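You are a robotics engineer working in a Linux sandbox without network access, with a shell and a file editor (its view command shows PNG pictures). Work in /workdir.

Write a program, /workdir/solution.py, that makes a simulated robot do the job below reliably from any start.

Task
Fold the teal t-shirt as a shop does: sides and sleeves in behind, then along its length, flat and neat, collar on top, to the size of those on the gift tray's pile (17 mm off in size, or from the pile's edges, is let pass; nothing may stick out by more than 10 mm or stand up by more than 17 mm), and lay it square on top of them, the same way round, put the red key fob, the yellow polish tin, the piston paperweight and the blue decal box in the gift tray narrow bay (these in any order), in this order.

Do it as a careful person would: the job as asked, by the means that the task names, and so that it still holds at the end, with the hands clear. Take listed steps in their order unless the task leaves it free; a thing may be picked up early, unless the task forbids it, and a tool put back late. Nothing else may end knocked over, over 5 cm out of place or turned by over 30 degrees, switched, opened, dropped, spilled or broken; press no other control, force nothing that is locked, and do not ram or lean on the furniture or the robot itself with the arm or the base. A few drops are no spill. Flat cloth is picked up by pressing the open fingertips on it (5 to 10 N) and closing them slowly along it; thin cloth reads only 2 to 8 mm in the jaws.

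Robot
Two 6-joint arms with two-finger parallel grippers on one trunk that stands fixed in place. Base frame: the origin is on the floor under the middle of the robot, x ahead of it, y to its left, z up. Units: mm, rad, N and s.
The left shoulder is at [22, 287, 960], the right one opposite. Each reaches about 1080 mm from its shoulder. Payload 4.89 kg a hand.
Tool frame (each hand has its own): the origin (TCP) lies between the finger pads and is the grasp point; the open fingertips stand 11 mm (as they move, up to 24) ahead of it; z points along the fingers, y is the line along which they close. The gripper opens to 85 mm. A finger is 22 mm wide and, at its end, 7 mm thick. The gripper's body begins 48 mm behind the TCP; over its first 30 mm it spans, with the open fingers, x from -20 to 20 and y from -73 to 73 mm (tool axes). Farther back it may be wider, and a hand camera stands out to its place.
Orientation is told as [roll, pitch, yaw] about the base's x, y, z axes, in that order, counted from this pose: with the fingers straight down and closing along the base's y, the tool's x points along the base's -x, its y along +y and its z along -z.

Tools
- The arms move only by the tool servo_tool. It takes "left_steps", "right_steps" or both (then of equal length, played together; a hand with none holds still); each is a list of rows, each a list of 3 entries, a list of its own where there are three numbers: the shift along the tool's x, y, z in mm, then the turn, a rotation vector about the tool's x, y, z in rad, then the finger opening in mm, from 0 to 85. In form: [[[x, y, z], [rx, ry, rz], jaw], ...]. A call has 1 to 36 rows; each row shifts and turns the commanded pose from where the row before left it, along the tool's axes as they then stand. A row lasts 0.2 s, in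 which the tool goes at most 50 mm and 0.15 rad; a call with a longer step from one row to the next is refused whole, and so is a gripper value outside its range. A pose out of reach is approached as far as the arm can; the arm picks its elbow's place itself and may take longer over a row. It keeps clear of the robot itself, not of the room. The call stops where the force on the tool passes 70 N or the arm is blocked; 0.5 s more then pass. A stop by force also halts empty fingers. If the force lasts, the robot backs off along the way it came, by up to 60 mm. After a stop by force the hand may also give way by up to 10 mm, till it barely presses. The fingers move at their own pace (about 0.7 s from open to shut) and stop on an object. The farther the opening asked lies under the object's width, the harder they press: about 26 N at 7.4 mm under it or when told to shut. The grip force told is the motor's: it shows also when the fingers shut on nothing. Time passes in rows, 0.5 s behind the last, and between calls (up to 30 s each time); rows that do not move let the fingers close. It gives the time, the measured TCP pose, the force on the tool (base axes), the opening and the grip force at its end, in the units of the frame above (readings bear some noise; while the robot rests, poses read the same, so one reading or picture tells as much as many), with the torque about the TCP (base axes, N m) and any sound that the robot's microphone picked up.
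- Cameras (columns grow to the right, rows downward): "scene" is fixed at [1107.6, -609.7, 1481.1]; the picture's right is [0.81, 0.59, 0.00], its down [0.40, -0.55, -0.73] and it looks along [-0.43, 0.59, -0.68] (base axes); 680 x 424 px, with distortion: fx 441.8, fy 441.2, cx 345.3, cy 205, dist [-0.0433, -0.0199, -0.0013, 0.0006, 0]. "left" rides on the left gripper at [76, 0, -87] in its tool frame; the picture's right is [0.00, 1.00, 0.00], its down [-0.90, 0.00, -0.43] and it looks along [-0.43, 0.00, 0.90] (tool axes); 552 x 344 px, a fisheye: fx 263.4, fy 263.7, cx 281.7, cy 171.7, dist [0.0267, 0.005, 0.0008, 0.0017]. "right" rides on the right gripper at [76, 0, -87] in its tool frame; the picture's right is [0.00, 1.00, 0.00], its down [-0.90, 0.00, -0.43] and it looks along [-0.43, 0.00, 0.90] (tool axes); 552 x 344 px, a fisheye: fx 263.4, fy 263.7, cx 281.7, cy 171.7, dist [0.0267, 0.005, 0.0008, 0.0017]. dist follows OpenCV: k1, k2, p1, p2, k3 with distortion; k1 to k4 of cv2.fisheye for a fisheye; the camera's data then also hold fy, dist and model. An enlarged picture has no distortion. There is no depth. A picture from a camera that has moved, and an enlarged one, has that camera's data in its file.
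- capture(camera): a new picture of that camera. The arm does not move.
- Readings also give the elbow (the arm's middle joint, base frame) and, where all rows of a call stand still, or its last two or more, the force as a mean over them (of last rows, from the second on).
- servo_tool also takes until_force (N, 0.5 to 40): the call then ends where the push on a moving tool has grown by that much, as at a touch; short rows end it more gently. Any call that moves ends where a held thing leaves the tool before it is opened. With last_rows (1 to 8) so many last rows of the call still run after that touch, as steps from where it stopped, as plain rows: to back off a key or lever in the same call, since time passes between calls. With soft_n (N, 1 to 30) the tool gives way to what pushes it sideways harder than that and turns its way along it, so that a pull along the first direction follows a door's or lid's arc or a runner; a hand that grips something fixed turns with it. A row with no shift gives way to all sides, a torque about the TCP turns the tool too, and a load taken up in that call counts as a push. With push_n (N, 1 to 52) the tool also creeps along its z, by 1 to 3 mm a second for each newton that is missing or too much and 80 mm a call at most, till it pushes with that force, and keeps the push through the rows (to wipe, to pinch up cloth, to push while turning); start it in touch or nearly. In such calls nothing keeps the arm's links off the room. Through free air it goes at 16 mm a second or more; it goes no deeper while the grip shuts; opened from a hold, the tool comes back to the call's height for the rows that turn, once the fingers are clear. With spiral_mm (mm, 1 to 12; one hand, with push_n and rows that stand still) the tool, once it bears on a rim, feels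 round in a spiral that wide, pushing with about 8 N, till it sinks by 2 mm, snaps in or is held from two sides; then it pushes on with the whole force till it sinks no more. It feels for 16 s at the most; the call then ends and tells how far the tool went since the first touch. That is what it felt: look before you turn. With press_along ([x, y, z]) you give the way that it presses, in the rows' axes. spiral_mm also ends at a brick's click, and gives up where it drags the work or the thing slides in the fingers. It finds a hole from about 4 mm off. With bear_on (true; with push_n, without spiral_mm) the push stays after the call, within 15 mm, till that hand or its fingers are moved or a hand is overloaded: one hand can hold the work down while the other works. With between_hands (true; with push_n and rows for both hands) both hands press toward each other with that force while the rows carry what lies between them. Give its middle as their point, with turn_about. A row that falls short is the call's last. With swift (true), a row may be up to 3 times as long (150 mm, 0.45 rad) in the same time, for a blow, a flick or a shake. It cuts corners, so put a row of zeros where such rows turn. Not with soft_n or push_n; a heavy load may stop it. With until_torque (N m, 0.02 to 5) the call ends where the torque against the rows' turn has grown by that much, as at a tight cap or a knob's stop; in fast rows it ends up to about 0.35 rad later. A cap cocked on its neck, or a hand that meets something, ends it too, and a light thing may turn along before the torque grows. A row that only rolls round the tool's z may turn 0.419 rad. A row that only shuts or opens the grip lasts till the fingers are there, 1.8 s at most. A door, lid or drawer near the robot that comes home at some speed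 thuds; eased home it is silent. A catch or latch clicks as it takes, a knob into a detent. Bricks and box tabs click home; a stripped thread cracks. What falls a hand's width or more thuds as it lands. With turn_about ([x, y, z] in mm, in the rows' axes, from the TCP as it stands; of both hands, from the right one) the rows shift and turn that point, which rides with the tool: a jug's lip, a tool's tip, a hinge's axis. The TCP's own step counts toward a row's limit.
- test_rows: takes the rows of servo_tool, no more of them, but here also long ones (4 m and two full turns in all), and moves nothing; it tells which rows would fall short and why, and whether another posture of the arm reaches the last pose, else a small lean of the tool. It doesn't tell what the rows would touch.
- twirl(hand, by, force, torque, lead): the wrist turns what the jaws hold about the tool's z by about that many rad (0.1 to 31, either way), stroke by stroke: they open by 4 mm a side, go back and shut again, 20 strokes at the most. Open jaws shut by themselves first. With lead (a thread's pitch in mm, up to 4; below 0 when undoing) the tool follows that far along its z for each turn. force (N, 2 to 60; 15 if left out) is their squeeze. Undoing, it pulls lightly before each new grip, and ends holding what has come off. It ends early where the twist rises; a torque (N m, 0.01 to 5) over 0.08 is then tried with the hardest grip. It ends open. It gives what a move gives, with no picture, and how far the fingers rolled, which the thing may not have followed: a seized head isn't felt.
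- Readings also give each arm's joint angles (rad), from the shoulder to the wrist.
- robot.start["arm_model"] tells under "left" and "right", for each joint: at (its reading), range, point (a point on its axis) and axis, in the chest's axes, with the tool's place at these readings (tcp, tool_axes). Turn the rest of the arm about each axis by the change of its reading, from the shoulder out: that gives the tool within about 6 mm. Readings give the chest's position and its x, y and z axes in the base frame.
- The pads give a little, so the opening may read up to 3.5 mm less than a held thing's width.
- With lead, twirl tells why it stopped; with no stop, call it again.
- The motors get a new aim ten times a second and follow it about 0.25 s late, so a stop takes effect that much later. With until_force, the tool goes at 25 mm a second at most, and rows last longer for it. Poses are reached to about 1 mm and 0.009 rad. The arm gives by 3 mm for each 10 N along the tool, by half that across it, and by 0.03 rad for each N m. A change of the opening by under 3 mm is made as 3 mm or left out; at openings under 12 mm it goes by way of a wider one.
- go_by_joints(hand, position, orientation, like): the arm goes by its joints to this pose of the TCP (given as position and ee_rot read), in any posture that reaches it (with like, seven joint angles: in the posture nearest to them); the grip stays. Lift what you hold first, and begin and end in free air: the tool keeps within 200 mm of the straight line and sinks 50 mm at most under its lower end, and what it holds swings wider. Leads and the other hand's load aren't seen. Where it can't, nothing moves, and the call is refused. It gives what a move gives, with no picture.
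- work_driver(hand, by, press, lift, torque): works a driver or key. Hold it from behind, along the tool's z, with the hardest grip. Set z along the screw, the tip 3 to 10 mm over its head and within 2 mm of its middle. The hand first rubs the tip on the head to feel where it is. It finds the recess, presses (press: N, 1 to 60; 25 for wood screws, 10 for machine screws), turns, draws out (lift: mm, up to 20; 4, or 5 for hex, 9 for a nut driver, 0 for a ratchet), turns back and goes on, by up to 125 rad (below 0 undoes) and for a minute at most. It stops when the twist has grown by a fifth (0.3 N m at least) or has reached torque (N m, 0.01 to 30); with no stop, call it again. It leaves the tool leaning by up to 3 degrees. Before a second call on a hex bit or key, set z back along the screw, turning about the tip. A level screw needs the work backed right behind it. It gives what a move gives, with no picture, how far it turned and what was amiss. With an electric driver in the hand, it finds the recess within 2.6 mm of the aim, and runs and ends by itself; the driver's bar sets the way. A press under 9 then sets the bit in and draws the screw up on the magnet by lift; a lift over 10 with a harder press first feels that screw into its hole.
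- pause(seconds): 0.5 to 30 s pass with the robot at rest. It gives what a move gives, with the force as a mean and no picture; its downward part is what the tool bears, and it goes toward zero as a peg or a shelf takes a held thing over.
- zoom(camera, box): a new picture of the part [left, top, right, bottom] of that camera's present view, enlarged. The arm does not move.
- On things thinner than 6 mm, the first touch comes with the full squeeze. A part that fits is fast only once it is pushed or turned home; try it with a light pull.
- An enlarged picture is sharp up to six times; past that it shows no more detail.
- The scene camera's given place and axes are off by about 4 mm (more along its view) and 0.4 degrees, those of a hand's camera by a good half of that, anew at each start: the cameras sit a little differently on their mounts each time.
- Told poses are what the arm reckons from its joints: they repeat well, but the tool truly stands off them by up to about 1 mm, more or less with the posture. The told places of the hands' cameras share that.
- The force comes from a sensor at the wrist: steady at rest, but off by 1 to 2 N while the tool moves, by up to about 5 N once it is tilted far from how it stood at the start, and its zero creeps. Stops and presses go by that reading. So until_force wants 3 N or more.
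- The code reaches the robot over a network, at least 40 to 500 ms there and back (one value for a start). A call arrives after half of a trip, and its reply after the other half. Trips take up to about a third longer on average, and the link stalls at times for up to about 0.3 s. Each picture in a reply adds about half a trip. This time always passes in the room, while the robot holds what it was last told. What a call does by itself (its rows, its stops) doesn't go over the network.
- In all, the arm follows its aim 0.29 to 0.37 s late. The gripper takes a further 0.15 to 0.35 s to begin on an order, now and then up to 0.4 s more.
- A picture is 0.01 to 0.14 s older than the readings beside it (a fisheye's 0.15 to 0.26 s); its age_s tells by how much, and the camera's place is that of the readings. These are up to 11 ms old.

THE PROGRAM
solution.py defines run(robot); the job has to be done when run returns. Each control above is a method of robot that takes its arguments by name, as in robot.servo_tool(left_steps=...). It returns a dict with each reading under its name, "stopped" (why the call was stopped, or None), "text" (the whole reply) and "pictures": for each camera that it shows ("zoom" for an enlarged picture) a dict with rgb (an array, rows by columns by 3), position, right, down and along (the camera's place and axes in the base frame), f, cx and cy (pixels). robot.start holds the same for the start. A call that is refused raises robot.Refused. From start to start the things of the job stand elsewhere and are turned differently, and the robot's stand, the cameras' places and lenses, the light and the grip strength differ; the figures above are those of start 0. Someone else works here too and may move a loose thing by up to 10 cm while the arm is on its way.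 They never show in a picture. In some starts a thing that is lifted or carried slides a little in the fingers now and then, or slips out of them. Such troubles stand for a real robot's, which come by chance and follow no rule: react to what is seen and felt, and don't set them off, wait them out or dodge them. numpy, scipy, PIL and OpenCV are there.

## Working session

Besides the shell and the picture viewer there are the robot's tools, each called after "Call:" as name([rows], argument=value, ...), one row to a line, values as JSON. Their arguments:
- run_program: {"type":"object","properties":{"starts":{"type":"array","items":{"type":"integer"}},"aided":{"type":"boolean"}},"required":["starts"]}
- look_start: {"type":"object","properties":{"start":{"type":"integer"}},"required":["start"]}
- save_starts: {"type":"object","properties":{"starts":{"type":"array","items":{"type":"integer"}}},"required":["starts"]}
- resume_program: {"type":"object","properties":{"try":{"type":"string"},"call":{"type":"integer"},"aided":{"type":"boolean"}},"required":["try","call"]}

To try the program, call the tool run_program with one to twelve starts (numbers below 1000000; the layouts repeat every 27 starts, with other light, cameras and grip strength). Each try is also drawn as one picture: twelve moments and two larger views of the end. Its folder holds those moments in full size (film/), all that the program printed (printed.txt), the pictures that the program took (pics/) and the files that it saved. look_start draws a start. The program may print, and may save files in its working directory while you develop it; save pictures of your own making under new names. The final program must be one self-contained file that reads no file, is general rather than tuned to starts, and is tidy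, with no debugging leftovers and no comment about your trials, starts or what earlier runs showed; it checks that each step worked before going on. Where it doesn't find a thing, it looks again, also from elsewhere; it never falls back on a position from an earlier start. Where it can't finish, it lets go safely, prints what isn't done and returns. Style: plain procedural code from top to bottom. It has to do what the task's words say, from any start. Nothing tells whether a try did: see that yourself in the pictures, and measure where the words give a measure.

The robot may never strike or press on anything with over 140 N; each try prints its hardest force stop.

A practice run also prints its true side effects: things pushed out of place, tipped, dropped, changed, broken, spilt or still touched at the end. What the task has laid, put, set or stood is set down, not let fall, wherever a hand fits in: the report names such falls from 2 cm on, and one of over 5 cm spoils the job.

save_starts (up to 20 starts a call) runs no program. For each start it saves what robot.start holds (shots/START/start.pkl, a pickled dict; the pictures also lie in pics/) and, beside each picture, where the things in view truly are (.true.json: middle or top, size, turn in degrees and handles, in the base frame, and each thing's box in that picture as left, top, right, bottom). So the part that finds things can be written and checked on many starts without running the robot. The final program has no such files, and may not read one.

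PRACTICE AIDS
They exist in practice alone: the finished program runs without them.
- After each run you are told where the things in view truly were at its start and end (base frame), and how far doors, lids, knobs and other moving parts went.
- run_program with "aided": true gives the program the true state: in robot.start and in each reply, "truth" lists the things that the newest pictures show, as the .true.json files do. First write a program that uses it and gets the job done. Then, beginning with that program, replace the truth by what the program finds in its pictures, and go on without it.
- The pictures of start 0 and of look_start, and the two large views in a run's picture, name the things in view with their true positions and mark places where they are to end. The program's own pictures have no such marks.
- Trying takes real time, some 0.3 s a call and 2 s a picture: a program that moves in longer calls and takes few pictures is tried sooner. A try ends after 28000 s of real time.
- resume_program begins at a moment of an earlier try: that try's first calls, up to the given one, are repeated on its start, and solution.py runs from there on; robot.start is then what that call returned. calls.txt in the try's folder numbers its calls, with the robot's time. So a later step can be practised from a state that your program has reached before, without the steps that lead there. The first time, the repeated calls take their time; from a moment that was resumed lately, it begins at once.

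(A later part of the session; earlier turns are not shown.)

View /workdir/dev/o.png

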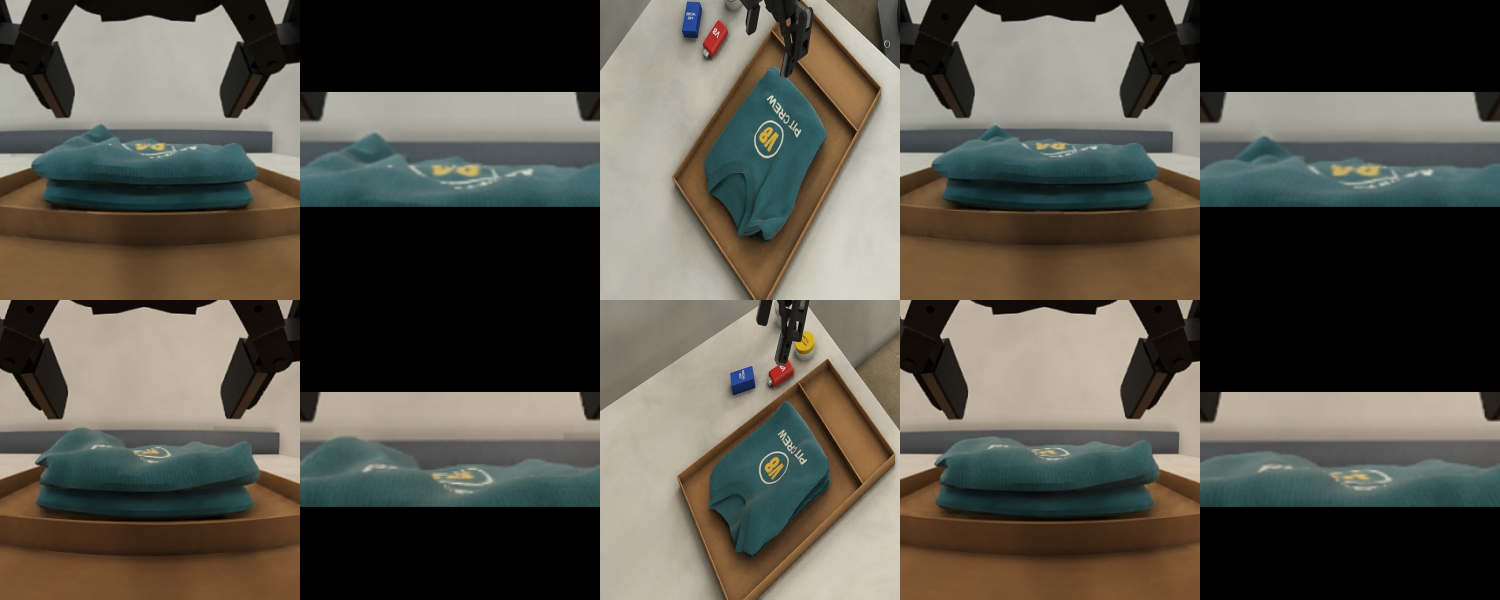

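```bash
cd /workdir/dev; ls; wc -l main.py; sed -n 1,330p main.py
```

```text
D035.txt
a.png
arm.py
b1.py
b2.py
body_h.py
body_lay.py
body_relay.py
chain.py
dg.py
e1.py
e10.py
e2.py
e3.py
e30.py
e31.py
e32.py
e4.py
e5.py
e6.py
e7.py
e8.py
e9.py
ed.py
fin.py
fin2.py
geo.py
hist.py
inj.py
lay.py
lib.py
log.txt
main.py
main_017.py
main_019.py
main_026.py
main_029.py
main_034.py
main_035.py
mk.sh
mk2.sh
mkres.py
mkres2.py
mock.py
mock2.py
mont.py
nth.py
o.png
o2.png
odd.py
off.py
ov.py
ovi.py
ovs.py
peek.py
rep.py
res.py
rl.py
seq.py
sheet.py
sheet0.png
sheet1.png
sheet2.png
side.py
size.py
slots.py
sm.py
st.py
stack.py
strip.py
t1.py
t10.py
t11.py
t2.py
t3.py
t4.py
t5.py
t6.py
t7.py
t8.py
t9.py
tc.py
tg.py
tg2.py
tips.py
to.py
to2.py
to3.py
tp.py
tr.py
var.sh
ver.py
ver2.py
wrap.py
1006 main.py
"""Fold the t-shirt onto the gift tray's pile, then put four small things in the narrow bay.

Lengths are in mm and angles in degrees.  A pose on the table is (x, y, bearing); (u, v) are the
distances along that bearing and to its left.  A hand's aim is (position, axes, jaw).
"""
from itertools import product, zip_longest

import cv2
import numpy as np
from scipy import ndimage, optimize
from scipy.spatial.transform import Rotation

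HANDS = ('left', 'right')
SIDE = {'left': 1, 'right': -1}
UP = np.array([0.0, 0.0, 1.0])
OPEN = 85
FINGER = 9

TABLE = 740.0
WALL = 22
BAY_FLOOR = TABLE + 4
PILE_TOP = TABLE + 25
TRAY_HALF = (202, 140)
BAY_HALF = (43, 136)
BAY_FROM_TRAY = -155
PILE_HALF = (114, 94)
SHIRT_LENGTH = 451
FOB_WITH_RING_HALF = (38, 17)
TUMBLED_HEIGHT = 50

# Side folds: where the hands pinch the flat shirt, and how high they are when they turn back.
SIDE_GRIP = {'left': (406, -83), 'right': (24, -89)}
SIDE_TILT = {'left': 38, 'right': 42}
SIDE_TURN = {'left': 198, 'right': 184}
SIDE_JAW = 40

# Cross fold: the crease lies this far below the collar, and is pinched this far from its middle.
CREASE = 230
CREASE_GRIP = 50
CREASE_JAW = 76
HANGING = CREASE + 3 - CREASE_JAW / 2
LAY_FROM, LAY_TO = 124, -86

state = {}
aim = {}
mount_error = {}


class Trouble(Exception):
    """A step went wrong in a way that the program cannot put right."""


# ---------------------------------------------------------------- geometry

def heading(angle):
    return np.array([np.cos(np.radians(angle)), np.sin(np.radians(angle)), 0.0])


def spot(pose, u=0.0, v=0.0, z=0.0):
    """Base-frame point(s) at (u, v) from a pose, at height z."""
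    return (np.array([pose[0], pose[1], 0.0]) + np.multiply.outer(u, heading(pose[2]))
            + np.multiply.outer(v, heading(pose[2] + 90)) + np.multiply.outer(z, UP))


def shifted(pose, u=0.0, v=0.0, turn=0.0):
    return np.array([*spot(pose, u, v)[:2], pose[2] + turn])


def local(pose, points):
    """The (u, v) of base-frame point(s) as seen from a pose."""
    offset = points - spot(pose)
    return offset @ heading(pose[2]), offset @ heading(pose[2] + 90)


def hand_axes(yaw=0.0, tilt=0.0):
    """Tool axes with the fingers down, leaning by tilt toward the bearing yaw."""
    return Rotation.from_euler('ZY', [yaw, -tilt], degrees=True).as_matrix() @ np.diag([-1, 1, -1])


def tips_at(point, axes, jaw):
    """The aim that puts the lowest edge of the fingertips at a point."""
    ahead = np.sqrt(57 ** 2 - (jaw / 2 - 5) ** 2) - 32.8 + 0.9 * jaw / OPEN
    return point - axes[:, 2] * ahead + UP * 9 * abs(axes[2, 0]), axes, jaw


def arm_links(hand, position, axes):
    """The arm's spare reach at a tool pose, and its links as (end, end, radius)."""
    across, along = axes[:, 0], axes[:, 2]
    shoulder = np.array([60.0, 420.0 * SIDE[hand], 960.0])
    wrist = position - 242 * along
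    span = wrist - shoulder
    bearing = np.degrees(np.arctan2(span[1], span[0])
                         + SIDE[hand] * np.arcsin(134 / np.hypot(span[0], span[1])))
    out, inward = heading(bearing), heading(bearing - 90 * SIDE[hand])
    offset = np.cross(along, heading(bearing + 90))
    offset /= np.linalg.norm(offset)
    far, high = (span - 100 * offset) @ out, (span - 100 * offset)[2]
    length = min(np.hypot(far, high), 816.9)
    rise = np.arctan2(high, far) + np.arccos((425 ** 2 + length ** 2 - 392 ** 2) / (850 * length))
    elbow = shoulder + 425 * (np.cos(rise) * out + np.sin(rise) * UP)
    fore = shoulder + far * out + high * UP
    return 817 - np.hypot(far, high), [
        (shoulder + 138 * inward, elbow + 138 * inward, 50),
        (elbow + 27 * inward, elbow + 147 * inward, 55),
        (elbow + 7 * inward, fore + 7 * inward, 38),
        (fore - 13 * inward, fore + 127 * inward, 40),
        (wrist - 110 * offset, wrist + 10 * offset, 40),
        (wrist - 20 * along, position - 95 * along, 42),
        (position - 95 * along, position + 15 * along, 22),
        (position - 120 * along, position + 80 * across - 90 * along, 24),
        (position - 110 * along, position - 50 * across - 105 * along, 28)]


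def spare_reach(aims):
    return min(arm_links(hand, *aims[hand][:2])[0] for hand in HANDS if hand in aims)


def drawn_in(hand, position, axes):
    """The aim of an open hand at a position, or as much nearer as the arm needs."""
    position = np.array(position, float)
    while arm_links(hand, position, axes)[0] < 22:
        position[0] -= 5
    return position, axes, OPEN


def arm_gap(aims):
    """The least distance between the two arms."""
    left, right = (arm_links(hand, *aims[hand][:2])[1] for hand in HANDS)
    gaps = []
    for (a, b, radius), (c, d, other) in product(left, right):
        points = np.linspace(a, b, 24) - c
        share = np.clip(points @ (d - c) / ((d - c) @ (d - c)), 0, 1)
        gaps.append(np.linalg.norm(points - np.outer(share, d - c), axis=1).min() - radius - other)
    return min(gaps)


# ---------------------------------------------------------------- moving

def reading(hand, name):
    return state['reply'][f'{hand}_{name}']


def aim_where_it_is(hand, jaw):
    axes = Rotation.from_euler('xyz', reading(hand, 'ee_rot')).as_matrix() @ hand_axes()
    aim[hand] = (np.array(reading(hand, 'position'), float), axes, jaw)


def move(*stops, **options):
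    """Go in straight lines through the stops.

    A stop holds an aim for each hand that moves (None keeps a part of it), and may ask for a
    longest step or a least number of rows.  Returns why the robot stopped early, or None.
    """
    hands = [hand for hand in HANDS if any(hand in stop for stop in stops)]
    path = {hand: [aim[hand]] for hand in hands}
    for stop in stops:
        legs, rows = {}, stop.get('rows', 1)
        for hand in hands:
            start = path[hand][-1]
            end = [a if b is None else b for a, b in zip_longest(start, stop.get(hand, ()))]
            shift = end[0] - start[0]
            turn = Rotation.from_matrix(start[1].T @ end[1]).as_rotvec()
            legs[hand] = start, shift, turn, end[2]
            rows = max(rows, int(np.ceil(np.linalg.norm(shift) / stop.get('step', 48))),
                       int(np.ceil(np.linalg.norm(turn) / 0.14)))
        for hand, (start, shift, turn, jaw) in legs.items():
            for share in np.arange(1, rows + 1) / rows:
                axes = start[1] @ Rotation.from_rotvec(turn * share).as_matrix()
                path[hand].append((start[0] + shift * share, axes, jaw))
    for first in range(0, len(path[hands[0]]) - 1, 36):
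        part = {hand: path[hand][first:first + 37] for hand in hands}
        steps = {f'{hand}_steps': [[(a[1].T @ (b[0] - a[0])).tolist(),
                                    Rotation.from_matrix(a[1].T @ b[1]).as_rotvec().tolist(),
                                    float(b[2])] for a, b in zip(part[hand], part[hand][1:])]
                 for hand in hands}
        state['reply'] = state['robot'].servo_tool(**steps, **options)
        aim.update({hand: part[hand][-1] for hand in hands})
        stopped = state['reply']['stopped']
        miss = max(np.linalg.norm(reading(hand, 'position') - aim[hand][0]) for hand in hands)
        if stopped or miss > 13:
            for hand in hands:
                aim_where_it_is(hand, aim[hand][2])
            return stopped or 'a hand fell short of its aim'
    return None


def move_surely(*stops):
    stopped = move(*stops)
    if stopped:
        raise Trouble(stopped)


def nudged(shift, hands=HANDS, jaw=None, **pace):
    """A stop at which the hands stand by shift away from their present aims."""
    return dict({hand: (aim[hand][0] + shift, None, jaw) for hand in hands}, **pace)


def feel_down(hand, depth, force=4):
    """Lower a hand by depth at most; tells whether it touched something."""
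    return bool(move(nudged(-UP * depth, [hand], step=4), until_force=force))


# ---------------------------------------------------------------- seeing

def mirrored(half):
    return np.array(half + [(u, -v) for u, v in half[::-1]], float)


def oblong(half_length, half_width):
    return mirrored([(half_length, half_width), (-half_length, half_width)])


def disc(radius):
    return np.array([radius * heading(angle)[:2] for angle in range(0, 360, 15)])


# For each thing: its colour, its outline (anticlockwise) and the heights of its sides.
LOOKS = {
    't-shirt': ('teal', mirrored([(431, 12), (434, 36), (446, 54), (436, 64), (404, 142),
                                  (340, 258), (248, 207), (262, 166.5), (-1.5, 166.5)]), 1, 3),
    'gift tray': ('brown', oblong(*TRAY_HALF), 0, WALL),
    'pile': ('teal', mirrored([(89, 20), (100, 50), (80, 87), (-20, 88), (-102, 83), (-113, 55)]),
             10, 20),
    'piston paperweight': ('grey', disc(21), 0, 39),
    'yellow polish tin': ('yellow', disc(26.5), 14, 22),
    'blue decal box': ('blue', oblong(28, 17), 0, 20),
    'red key fob': ('red', oblong(30, 17), 2, 15),
}
SMALL_THINGS = ('piston paperweight', 'yellow polish tin', 'blue decal box', 'red key fob')

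# What an open finger hides in its hand's picture, in pixels from the picture's centre.
FINGER_IN_PICTURE = np.array([(118, 26), (78, 26), (76, 72), (104, 122), (100, 138), (0, 138),
                              (0, 200), (290, 200), (222, 92), (190, 78), (156, 82)])


def prepared(picture):
    """A hand's picture, with its colours relative to the table's white and its clear part."""
    rgb = cv2.GaussianBlur(np.asarray(picture['rgb'], np.float32), (0, 0), 0.7)
    centre = np.array([picture['cx'], picture['cy']])
    clear = np.zeros(rgb.shape[:2], np.uint8)
    cv2.circle(clear, tuple(int(c) for c in centre), int(1.05 * picture['f']), 1, -1)
    for side in (1, -1):
        cv2.fillPoly(clear, [np.int32(centre + FINGER_IN_PICTURE * (side, 1))], 0)
    pale = np.where(clear, rgb.min(axis=2), 0)
    low, high = np.percentile(pale[clear > 0], (82, 97))
    white = np.median(rgb[(pale >= low) & (pale <= high)], axis=0)
    axes = np.column_stack([picture['right'], picture['down'], picture['along']])
    return dict(picture, colour=rgb / white, clear=np.float32(clear), axes=axes)


def remounted(picture, error):
    """A picture whose camera is shifted along and turned about its own axes."""
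    turn = Rotation.from_rotvec(np.radians(error[3:6])).as_matrix()
    return dict(picture, position=picture['position'] + picture['axes'] @ error[:3],
                axes=picture['axes'] @ turn)


def look(hand, position, axes):
    """Take a hand to a place, let it come to rest, and take a picture with its camera."""
    move_surely({hand: drawn_in(hand, position, axes)}, {'rows': 2})
    picture = prepared(state['robot'].capture(camera=hand)['pictures'][hand])
    return remounted(picture, mount_error[hand])


def sample(picture, layer, points):
    """A layer of a fisheye picture at a grid of base-frame points; 0 outside of it."""
    x, y, z = np.moveaxis((points - picture['position']) @ picture['axes'], -1, 0)
    off_axis = np.hypot(x, y) + 1e-9
    angle = np.arctan2(off_axis, z)
    scale = angle * np.polyval([*picture['dist'][3::-1], 1], angle ** 2) / off_axis
    return cv2.remap(layer, np.float32(picture['f'] * x * scale + picture['cx']),
                     np.float32(picture['fy'] * y * scale + picture['cy']), cv2.INTER_LINEAR)


def from_above(picture, layer, pose, half_length, half_width, z, pitch=1):
    """A layer as a map of the plane at height z, with its u and v."""
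    u, v = np.meshgrid(np.arange(-half_length, half_length + 1, pitch),
                       np.arange(-half_width, half_width + 1, pitch), indexing='ij')
    return sample(picture, layer, spot(pose, u, v, z)), u, v


def evidence(picture, colour):
    """1 where the picture has this colour, -1 where it has not, 0 where it is hidden."""
    r, g, b = cv2.split(picture['colour'])
    top = picture['colour'].max(axis=2) + 0.03
    score = {'teal': np.minimum(np.minimum(g, b) - r - 0.22 * top, g - 0.62 * b),
             'brown': np.minimum(r - b - 0.24 * top, r - g - 0.06 * top),
             'red': r - np.maximum(g, b) - 0.48 * top,
             'yellow': np.minimum(r, g) - b - 0.46 * top,
             'blue': b - np.maximum(r, g) - 0.3 * top}[colour]
    return np.clip(score / (0.08 * top), -1, 1) * picture['clear']


def rim(outline, spacing=3):
    """Evenly spaced points on an outline, with their outward normals."""
    points, normals = [], []
    for a, b in zip(outline, np.roll(outline, -1, axis=0)):
        length = np.linalg.norm(b - a)
        count = int(np.ceil(length / spacing))
        points += [a + (b - a) * (i + 0.5) / count for i in range(count)]
        normals += [np.array([b[1] - a[1], a[0] - b[0]]) / length] * count
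    return np.array(points), np.array(normals)


def trace_rim(picture, name, pose):
    """Where a coloured thing's rim is seen close to its outline at a pose.

    Gives the points of the outline that have such a rim, their normals, the base-frame points
    seen, and the share of the visible outline that they make up.
    """
    colour, outline, low, high = LOOKS[name]
    band = 12 if np.abs(outline).max() > 60 else 6
    points, normals = rim(outline, band / 2)
    edge, out = spot(pose, *points.T), spot((0, 0, pose[2]), *normals.T)
    facing = ((picture['position'] - edge) * out).sum(axis=1) > 0
    edge[:, 2] = TABLE + np.where(facing, low, high)
    across = edge + np.multiply.outer(np.linspace(-band, band, 25)[1::2], out)
    values = sample(picture, evidence(picture, colour), across)
    visible = sample(picture, picture['clear'], across).min(axis=0) > 0.9
    fits = visible & (values[0] > 0) & (values[-1] < 0)
    seen = edge + out * band * values.mean(axis=0)[:, None]
    return points[fits], normals[fits], seen[fits], fits.sum() / max(visible.sum(), 0.7 * len(fits))


def outside_by(pose, points, normals, seen):
    return ((np.column_stack(local(pose, seen)) - points) * normals).sum(axis=1)


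def find_coloured(picture, name, near, radius, turns):
    """Match a thing's outline to its colour: over the whole area first, then to its rim."""
```

```bash
cd /workdir/dev; sed -n 330,700p main.py
```

```text
    """Match a thing's outline to its colour: over the whole area first, then to its rim."""
    colour, outline, low, high = LOOKS[name]
    size = np.linalg.norm(outline, axis=1).max()
    pitch = 4 if size > 60 else 2
    half = int(size / pitch) + 5
    span = int(radius / pitch + half) * pitch
    view, u, v = from_above(picture, evidence(picture, colour), near, span, span,
                            TABLE + (low + high) / 2, pitch)
    best, pose = -np.inf, None
    for turn in turns:
        inside = np.zeros((2 * half + 1, 2 * half + 1), np.uint8)
        corners = spot((0, 0, turn), *outline.T)[:, 1::-1] / pitch + half
        cv2.fillPoly(inside, [np.int32(np.round(corners * 16))], 1, shift=4)
        inner = inside - cv2.erode(inside, np.ones((7, 7)))
        outer = cv2.dilate(inside, np.ones((7, 7))) - inside
        match = cv2.matchTemplate(view, np.float32(inner / inner.sum() - outer / outer.sum()),
                                  cv2.TM_CCORR)
        i, j = np.unravel_index(match.argmax(), match.shape)
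        if match[i, j] > best:
            best, pose = match[i, j], shifted(near, u[i + half, 0], v[0, j + half], turn)
    for _ in range(4):
        points, normals, seen, share = trace_rim(picture, name, pose)
        levers = points[:, 0] * normals[:, 1] - points[:, 1] * normals[:, 0]
        effects = np.column_stack([normals, levers / size, np.ones(len(points))])
        step = np.linalg.solve(effects.T @ effects + np.eye(4),
                               effects.T @ outside_by(pose, points, normals, seen))
        pose = shifted(pose, step[0], step[1], np.degrees(step[2] / size))
    return pose, share


def pale_grey(picture):
    colour = picture['colour']
    grey = (np.ptp(colour, axis=2) < 0.25 * colour.max(axis=2)) & (colour.mean(axis=2) > 0.55)
    return grey * picture['clear']


def shading(picture, near, span, z):
    """How the brightness changes per mm along u and along v, on the plane at height z."""
    view = from_above(picture, picture['colour'].mean(axis=2), near, span, span, z)[0]
    return np.gradient(cv2.GaussianBlur(np.log(view + 0.05), (0, 0), 1.2))


def find_grey(picture, name, near, radius):
    """Find a round, pale grey thing by the sharp circle round its plain top."""
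    _, outline, _, high = LOOKS[name]
    size = int(outline.max())
    span = int(radius) + 3 * size
    grey, u, v = from_above(picture, pale_grey(picture), near, span, span, TABLE + high)
    slope_u, slope_v = shading(picture, near, span, TABLE + high)
    ring = -40 * np.maximum(ndimage.uniform_filter(np.hypot(slope_u, slope_v), size + 2) - 0.01, 0)
    for cos, sin, _ in map(heading, range(0, 360, 10)):
        outward, sideways = slope_u * cos + slope_v * sin, slope_v * cos - slope_u * sin
        crossing = np.clip((np.abs(outward) - 3 * np.abs(sideways)) / 0.01, -0.5, 1)
        ring += np.roll(crossing, (-round(size * cos), -round(size * sin)), axis=(0, 1)) / 36
    ring *= ndimage.uniform_filter(grey, size + 8) > 0.95
    ring *= np.maximum(np.abs(u), np.abs(v)) <= radius + size
    best = np.unravel_index(ring.argmax(), ring.shape)
    return shifted(near, u[best], v[best]), ring[best] * (max(abs(u[best]), abs(v[best])) < radius)


def find_fallen_grey(picture, near, radius, tray):
    """Find a grey thing on its side: by its colour in the tray, by its rough look on the table."""
    grey, u, v = from_above(picture, pale_grey(picture), near, radius, radius, TABLE + WALL + 4)
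    slope = np.hypot(*shading(picture, near, radius, TABLE + WALL + 4))
    rough = np.minimum(slope / 0.028, 1) * (ndimage.minimum_filter(grey, 5) > 0.5)
    along, across = local(tray, spot(near, u, v))
    in_tray = (np.abs(along) < TRAY_HALF[0] - 3) & (np.abs(across) < TRAY_HALF[1] - 3)
    metal = np.where(in_tray, grey * (along < 45 - PILE_HALF[0]), rough)
    score = ndimage.uniform_filter(metal, 37) - 0.3 * ndimage.uniform_filter(metal, 74)
    best = np.unravel_index(score.argmax(), score.shape)
    return shifted(near, u[best], v[best]), disc(25), score[best] - 0.48


def largest_patch(mask):
    patches = ndimage.label(ndimage.binary_opening(mask, iterations=2))[0]
    largest = np.bincount(patches[patches > 0], minlength=2)[1:].argmax() + 1
    return ndimage.binary_fill_holes(patches == largest)


def find_fallen(picture, name, near, radius, tray):
    """The pose and outline of a thing that does not lie flat, and a score above 0 if it is seen."""
    if LOOKS[name][0] == 'grey':
        return find_fallen_grey(picture, near, radius, tray)
    layer = evidence(picture, LOOKS[name][0])
    view, u, v = from_above(picture, layer, near, radius, radius, TABLE + WALL + 4)
    patch = largest_patch(view > 0.3)
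    if not 300 < patch.sum() < 3500:
        return None, None, 0
    middle, sides, angle = cv2.minAreaRect(np.float32([u[patch], v[patch]]).T.copy())
    return shifted(near, *middle, angle), oblong(sides[0] / 2, sides[1] / 2), 0.1


def match_thing(picture, name, near, radius, turn=None):
    """A thing's likeliest pose within radius (and turn) of the pose near, and how well it fits."""
    colour, outline = LOOKS[name][:2]
    if colour == 'grey':
        return find_grey(picture, name, near, radius)
    if turn is not None:
        turns = np.arange(-turn, turn + 1, 3)
    else:
        turns = np.arange(-90, 90, 10) if len(outline) == 4 else [0]
    return find_coloured(picture, name, near, radius, turns)


def least_match(name):
    return 0.27 if LOOKS[name][0] == 'grey' else 0.66


def find(picture, name, near, radius, turn):
    pose, match = match_thing(picture, name, near, radius, turn)
    return pose if match > least_match(name) else None


def search(hand, name, near, radius, turn, places):
    """Look for a thing from one place after another; gives its pose and the picture."""
    for place in places:
        picture = look(hand, place, hand_axes())
        pose = find(picture, name, near, radius, turn)
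        if pose is not None:
            return pose, picture
    raise Trouble(f'the {name} is not to be found')


def calibrate(hand, name, near):
    """Find out how a hand's camera sits on its mount, from three views of one large thing."""
    place = aim[hand][0]
    views = []
    for yaw, shift in ((0, (0, 0, 0)), (70, (-30, -85, 0)), (-70, (-30, 85, 0))):
        picture = look(hand, place + shift, hand_axes(yaw))
        pose = find(picture, name, near, 130, 18)
        if pose is None or np.linalg.norm(pose[:2] - near[:2]) > 30:
            return
        views.append((picture, *trace_rim(picture, name, pose)[:3]))

    def misfit(guess):
        misses = [guess[:6] / (3, 3, 5, 0.3, 0.3, 0.3)]
        for picture, points, normals, seen in views:
            true = remounted(picture, guess)
            rays = (seen - picture['position']) @ picture['axes'] @ true['axes'].T
            seen = true['position'] + rays * (seen[:, 2:] - true['position'][2]) / rays[:, 2:]
            misses.append((outside_by(near + guess[6:9], points, normals, seen) - guess[9]) / 3)
        return np.concatenate(misses)

    fit = optimize.least_squares(misfit, np.zeros(10))
    if np.std(fit.fun) < 0.8 and np.abs(fit.fun[:6]).max() < 4:
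        mount_error[hand] = fit.x[:6]


def table_edge(picture, shirt):
    """The x of the table's near edge, in front of the shirt."""
    centre = (shirt[0] - 60, shirt[1], 0)
    view, u, _ = from_above(picture, picture['colour'].min(axis=2), centre, 140, 200, TABLE)
    pale = ndimage.minimum_filter1d(view > 0.6, 5, axis=0)
    return centre[0] + np.median(u[pale.argmax(axis=0), 0]) - 2


def cloth_from_above(picture, pose, half_length, half_width, z):
    """The largest teal patch about a pose as a mask, with its u and v."""
    view, u, v = from_above(picture, evidence(picture, 'teal'), pose, half_length, half_width, z)
    cloth = largest_patch(view > 0)
    if not cloth.any():
        raise Trouble('the t-shirt is not where it was laid')
    return cloth, u, v


def find_tray(tray, back=130):
    """The tray's pose, and a picture of it from straight before it."""
    places = [spot(tray, -u, 0, TABLE + z) for u, z in ((back, 295), (190, 360), (150, 400))]
    return search('right', 'gift tray', tray, 130, 18, places)


def see_tray(tray):
    """The poses of the tray and of its pile."""
    for _ in range(3):
        seen, picture = find_tray(tray, 110)
        pile = find(picture, 'pile', shifted(seen, 43), 30, 3)
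        if pile is not None and np.linalg.norm(seen[:2] - tray[:2]) < 30:
            return seen, np.array([*pile[:2], seen[2]])
        tray = seen
    raise Trouble('the pile in the tray is not to be found')


# ---------------------------------------------------------------- folding

def pinch(grips, thickness):
    """Press both hands' open fingertips on the cloth, and shut them along it."""
    for press in (0.7, 1.5, 2.2):
        move_surely({hand: (p + UP * 50, axes, jaw) for hand, (p, axes, jaw) in grips.items()},
                    dict({hand: (grips[hand][0] + UP * (thickness + 5),) for hand in HANDS},
                         step=25))
        for hand in HANDS:
            feel_down(hand, thickness + 13)
        move_surely(nudged(-UP * press), nudged(-UP * press, jaw=0))
        if holds_cloth():
            return
        move_surely(dict({hand: (None, None, grips[hand][2]) for hand in HANDS}, rows=3))
    raise Trouble('the fingers get no hold of the t-shirt')


def holds_cloth():
    return all(reading(hand, 'finger_gap') > 1.6 for hand in HANDS)


def carry_cloth(*stops):
    move_surely(*stops)
    if not holds_cloth():
        raise Trouble('the t-shirt slipped out of the fingers')


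def side_grips(shirt, height=2):
    """Aims at the shirt's shoulder and hem, on the line of its right side fold."""
    line = np.subtract(SIDE_GRIP['left'], SIDE_GRIP['right'])
    yaw = shirt[2] + np.degrees(np.arctan2(line[1], line[0]))
    return {hand: tips_at(spot(shirt, *SIDE_GRIP[hand], TABLE + height),
                          hand_axes(yaw, SIDE_TILT[hand]), SIDE_JAW) for hand in HANDS}


def side_grip_margin(shirt):
    return min(min(spare_reach(grips) - 15, arm_gap(grips) - 35)
               for grips in (side_grips(shirt), side_grips(shirt, 60)))


def plan_drag(shirt, tray, edge):
    """The poses of a hand that drags the flat shirt by its hem until both hands can grip it."""
    press = (50, -20)
    path = [shifted(shirt, *press)]
    while len(path) < 70 and side_grip_margin(shirt) < 20:
        room = local(tray, spot(shirt, *LOOKS['t-shirt'][1].T))[1].min() - TRAY_HALF[1]
        step = np.array([np.clip(edge + 26 - spot(shirt, *SIDE_GRIP['right'])[0], -4, 0),
                         -4 if room > 12 else 0, 0])
        if np.abs(step).max() < 1:
            break
        lever = spot(path[-1]) - spot(shirt, 240)
        step[2] = np.degrees(np.cross(lever, step)[2] / (165 ** 2 + lever @ lever))
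        path.append(path[-1] + step)
        shirt = shifted(path[-1], -press[0], -press[1])
    return path, shirt


def see_shirt(near, radius):
    places = [spot((*near[:2], 0), u, v, TABLE + z)
              for u, v, z in ((70, 0, 340), (20, 60, 400), (120, -50, 380))]
    return search('left', 't-shirt', near, radius, 33, places)


def bring_in_reach(shirt, tray, edge):
    """Slide the flat shirt to where both hands reach it, and give its pose there."""
    for attempt in range(3):
        path, end = plan_drag(shirt, tray, edge)
        if len(path) < 4 or (attempt and side_grip_margin(shirt) > 8):
            break
        axes = hand_axes(shirt[2])
        move_surely({'left': tips_at(spot(path[0], z=TABLE + 60), axes, OPEN)},
                    {'left': tips_at(spot(path[0], z=TABLE + 9), axes, OPEN), 'step': 25})
        feel_down('left', 15)
        z = aim['left'][0][2]
        move_surely(*[{'left': (spot(pose, z=z), hand_axes(pose[2]))} for pose in path[::-3][::-1]])
        move_surely(nudged(UP * 40, ['left']))
        shirt, _ = see_shirt(end, 130)
    if side_grip_margin(shirt) < -12:
        raise Trouble('the t-shirt cannot be brought within reach of both hands')
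    return shirt


def crease_grips(crease, z, pitch=0.0, twist=0.0, jaw=0):
    """Aims on the crease, the hands leaning toward each other.

    Pitch swings the fingers forward.  Twist (0 to 1) rolls the hands inward, which keeps the
    hanging side folds from spreading.
    """
    swing = Rotation.from_euler('ZY', [crease[2], -pitch], degrees=True).as_matrix()
    return {hand: tips_at(spot(crease, 0, (CREASE_GRIP - 4 * twist) * SIDE[hand], z),
                          swing @ hand_axes(-90 * SIDE[hand], 27 + 9 * twist), jaw)
            for hand in HANDS}


def fold_sides(shirt, tray, edge):
    """Hang the shirt from its right fold line, and lay it down in an S.

    The left side lands first and the front is laid back over it; the right side hangs from the
    fingers and ends behind too.  Gives the pose of the crease that is to come.
    """
    move_surely({'left': (spot(shirt, 300, -60, TABLE + 210), hand_axes(shirt[2], 38), SIDE_JAW),
                 'right': (np.array([560, -50, TABLE + 210]), hand_axes(shirt[2], 42), SIDE_JAW)})
    pinch(side_grips(shirt), 2)
    tray_corner = spot(tray, -TRAY_HALF[0], TRAY_HALF[1])
    turning = (min(edge + 15, 630), max(375, tray_corner[1] + 230), 10)
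    apart = np.linalg.norm(np.subtract(SIDE_GRIP['left'], SIDE_GRIP['right'])) + 1

    def held(u, left, right, rolls, **pace):
        """The hands at their (v, height), the cloth taut between them and rolled about it."""
        hem = spot(turning, u, right[0], TABLE + right[1])
        line = spot(turning, u, left[0], TABLE + left[1]) - hem
        line = (line + heading(turning[2]) * np.sqrt(apart ** 2 - line @ line)) / apart
        yaw, rise = np.degrees([np.arctan2(line[1], line[0]), np.arcsin(line[2])])
        for hand, point, roll in zip(HANDS, (hem + line * apart, hem), rolls):
            rolled = Rotation.from_rotvec(line * np.radians(roll)).as_matrix()
            pace[hand] = tips_at(point, rolled @ hand_axes(yaw, SIDE_TILT[hand] + rise), 0)
        return pace

    left, right = SIDE_TURN['left'], SIDE_TURN['right']
    carry_cloth(nudged(np.array([-5, 10, 50]), step=17),
                held(-60, (-140, 220), (-140, 220), (-5, 22), step=30),
                held(-70, (-180, 365), (-180, 365), (-5, 22), step=30), {'rows': 14})
    carry_cloth(held(-50, (-175, 345), (-175, 345), (-5, 24), rows=2),
                held(-15, (-130, left + 70), (-130, right + 82), (-10, 30), step=18),
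                held(0, (-50, left), (-50, right), (-10, 33), step=18),
                held(0, (0, left), (0, right), (-10, 33), step=18),
                held(0, (-20, left - 18), (-20, right - 18), (-8, 33), rows=2),
                held(0, (54 - left, 54), (54 - right, 54), (8, 22), step=15),
                held(0, (15 - left, 15), (15 - right, 15), (14, 18), step=15),
                held(0, (-15 - left, 10), (-15 - right, 10), (14, 18), step=10))

    hem = shifted(turning, 0, -37 - right, -1 - np.degrees((left - right) / apart))
    crease = shifted(hem, SHIRT_LENGTH - CREASE - 36, 95)
    pull = 0
    while pull < 120 and spare_reach(crease_grips(shifted(crease, -pull), TABLE + 52)) < 28:
        pull += 5
    crease = shifted(crease, -pull)
    ahead, aside = heading(turning[2]), heading(turning[2] + 90)
    carry_cloth(nudged(-heading(crease[2]) * pull - aside * 5, step=14))
    move_surely(nudged(-aside * 11 + UP * 3.5, jaw=26), {'rows': 2},
                nudged(-aside * 16 - ahead * 20 + UP * 60, rows=3),
                {'left': drawn_in('left', spot(crease, z=TABLE + 320), hand_axes(crease[2])),
                 'right': drawn_in('right', spot(tray, -110, 0, TABLE + 300), hand_axes())})
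    return crease


def see_strip(crease):
    """Check that the side folds made a strip of the pile's width, and find its crease."""
    picture = look('left', spot(crease, z=TABLE + 320), hand_axes(crease[2]))
    cloth, u, v = cloth_from_above(picture, crease, 300, 150, TABLE + 12)
    rows = np.flatnonzero((u[:, 0] > -40) & (u[:, 0] < 180) & cloth.any(axis=1))
    if len(rows) < 150 or abs(np.median(cloth[rows].sum(axis=1)) - 2 * PILE_HALF[1]) > 45:
        raise Trouble('the sides of the t-shirt did not fold in')
    middles = [(v[row, cloth[row]].min() + v[row, cloth[row]].max()) / 2 for row in rows]
    slope, middle = np.polyfit(u[rows, 0], middles, 1)
    on_left = v > middle + slope * CREASE
    along = (u[cloth & on_left].max() + u[cloth & ~on_left].max()) / 2 - CREASE
    return shifted(crease, along, middle + slope * along, np.degrees(np.arctan(slope)))


def lay_start(pile):
    """How far along the pile both hands reach with the shirt hanging from them."""
    start = LAY_FROM
    while spare_reach(crease_grips(shifted(pile, start), PILE_TOP + HANGING + 20, 60, 1)) < 14:
        start -= 2
    return start


def slide_tray(tray, shift):
    """Take the tray by its near wall, and slide it over the table."""
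    axes = hand_axes(tray[2] + 90)
    wall = spot(tray, 2 - TRAY_HALF[0], 0, BAY_FLOOR + 6)
    move_surely({'right': tips_at(wall + UP * 110, axes, 26)},
                {'right': tips_at(wall + UP * 20, axes, 26), 'step': 30})
    if feel_down('right', 20, 6):
        raise Trouble('something is in the way at the wall of the tray')
    move_surely(nudged(0, ['right'], jaw=0), nudged(shift, ['right'], step=10), {'rows': 2})
    move_surely(nudged(0, ['right'], jaw=26), nudged(UP * 110, ['right'], step=30))
    return tray + shift


def left_aside():
    return np.array([600, 400, TABLE + 260]), hand_axes(-30, 10), OPEN


def fold_onto_pile(crease, pile):
    """Lift the strip by its crease, so that it folds, and lay it on the pile, collar first."""
    grips = crease_grips(crease, TABLE + 2, jaw=CREASE_JAW)
    move_surely({'left': (spot(crease, -40, 130, TABLE + 190), *grips['left'][1:]),
```

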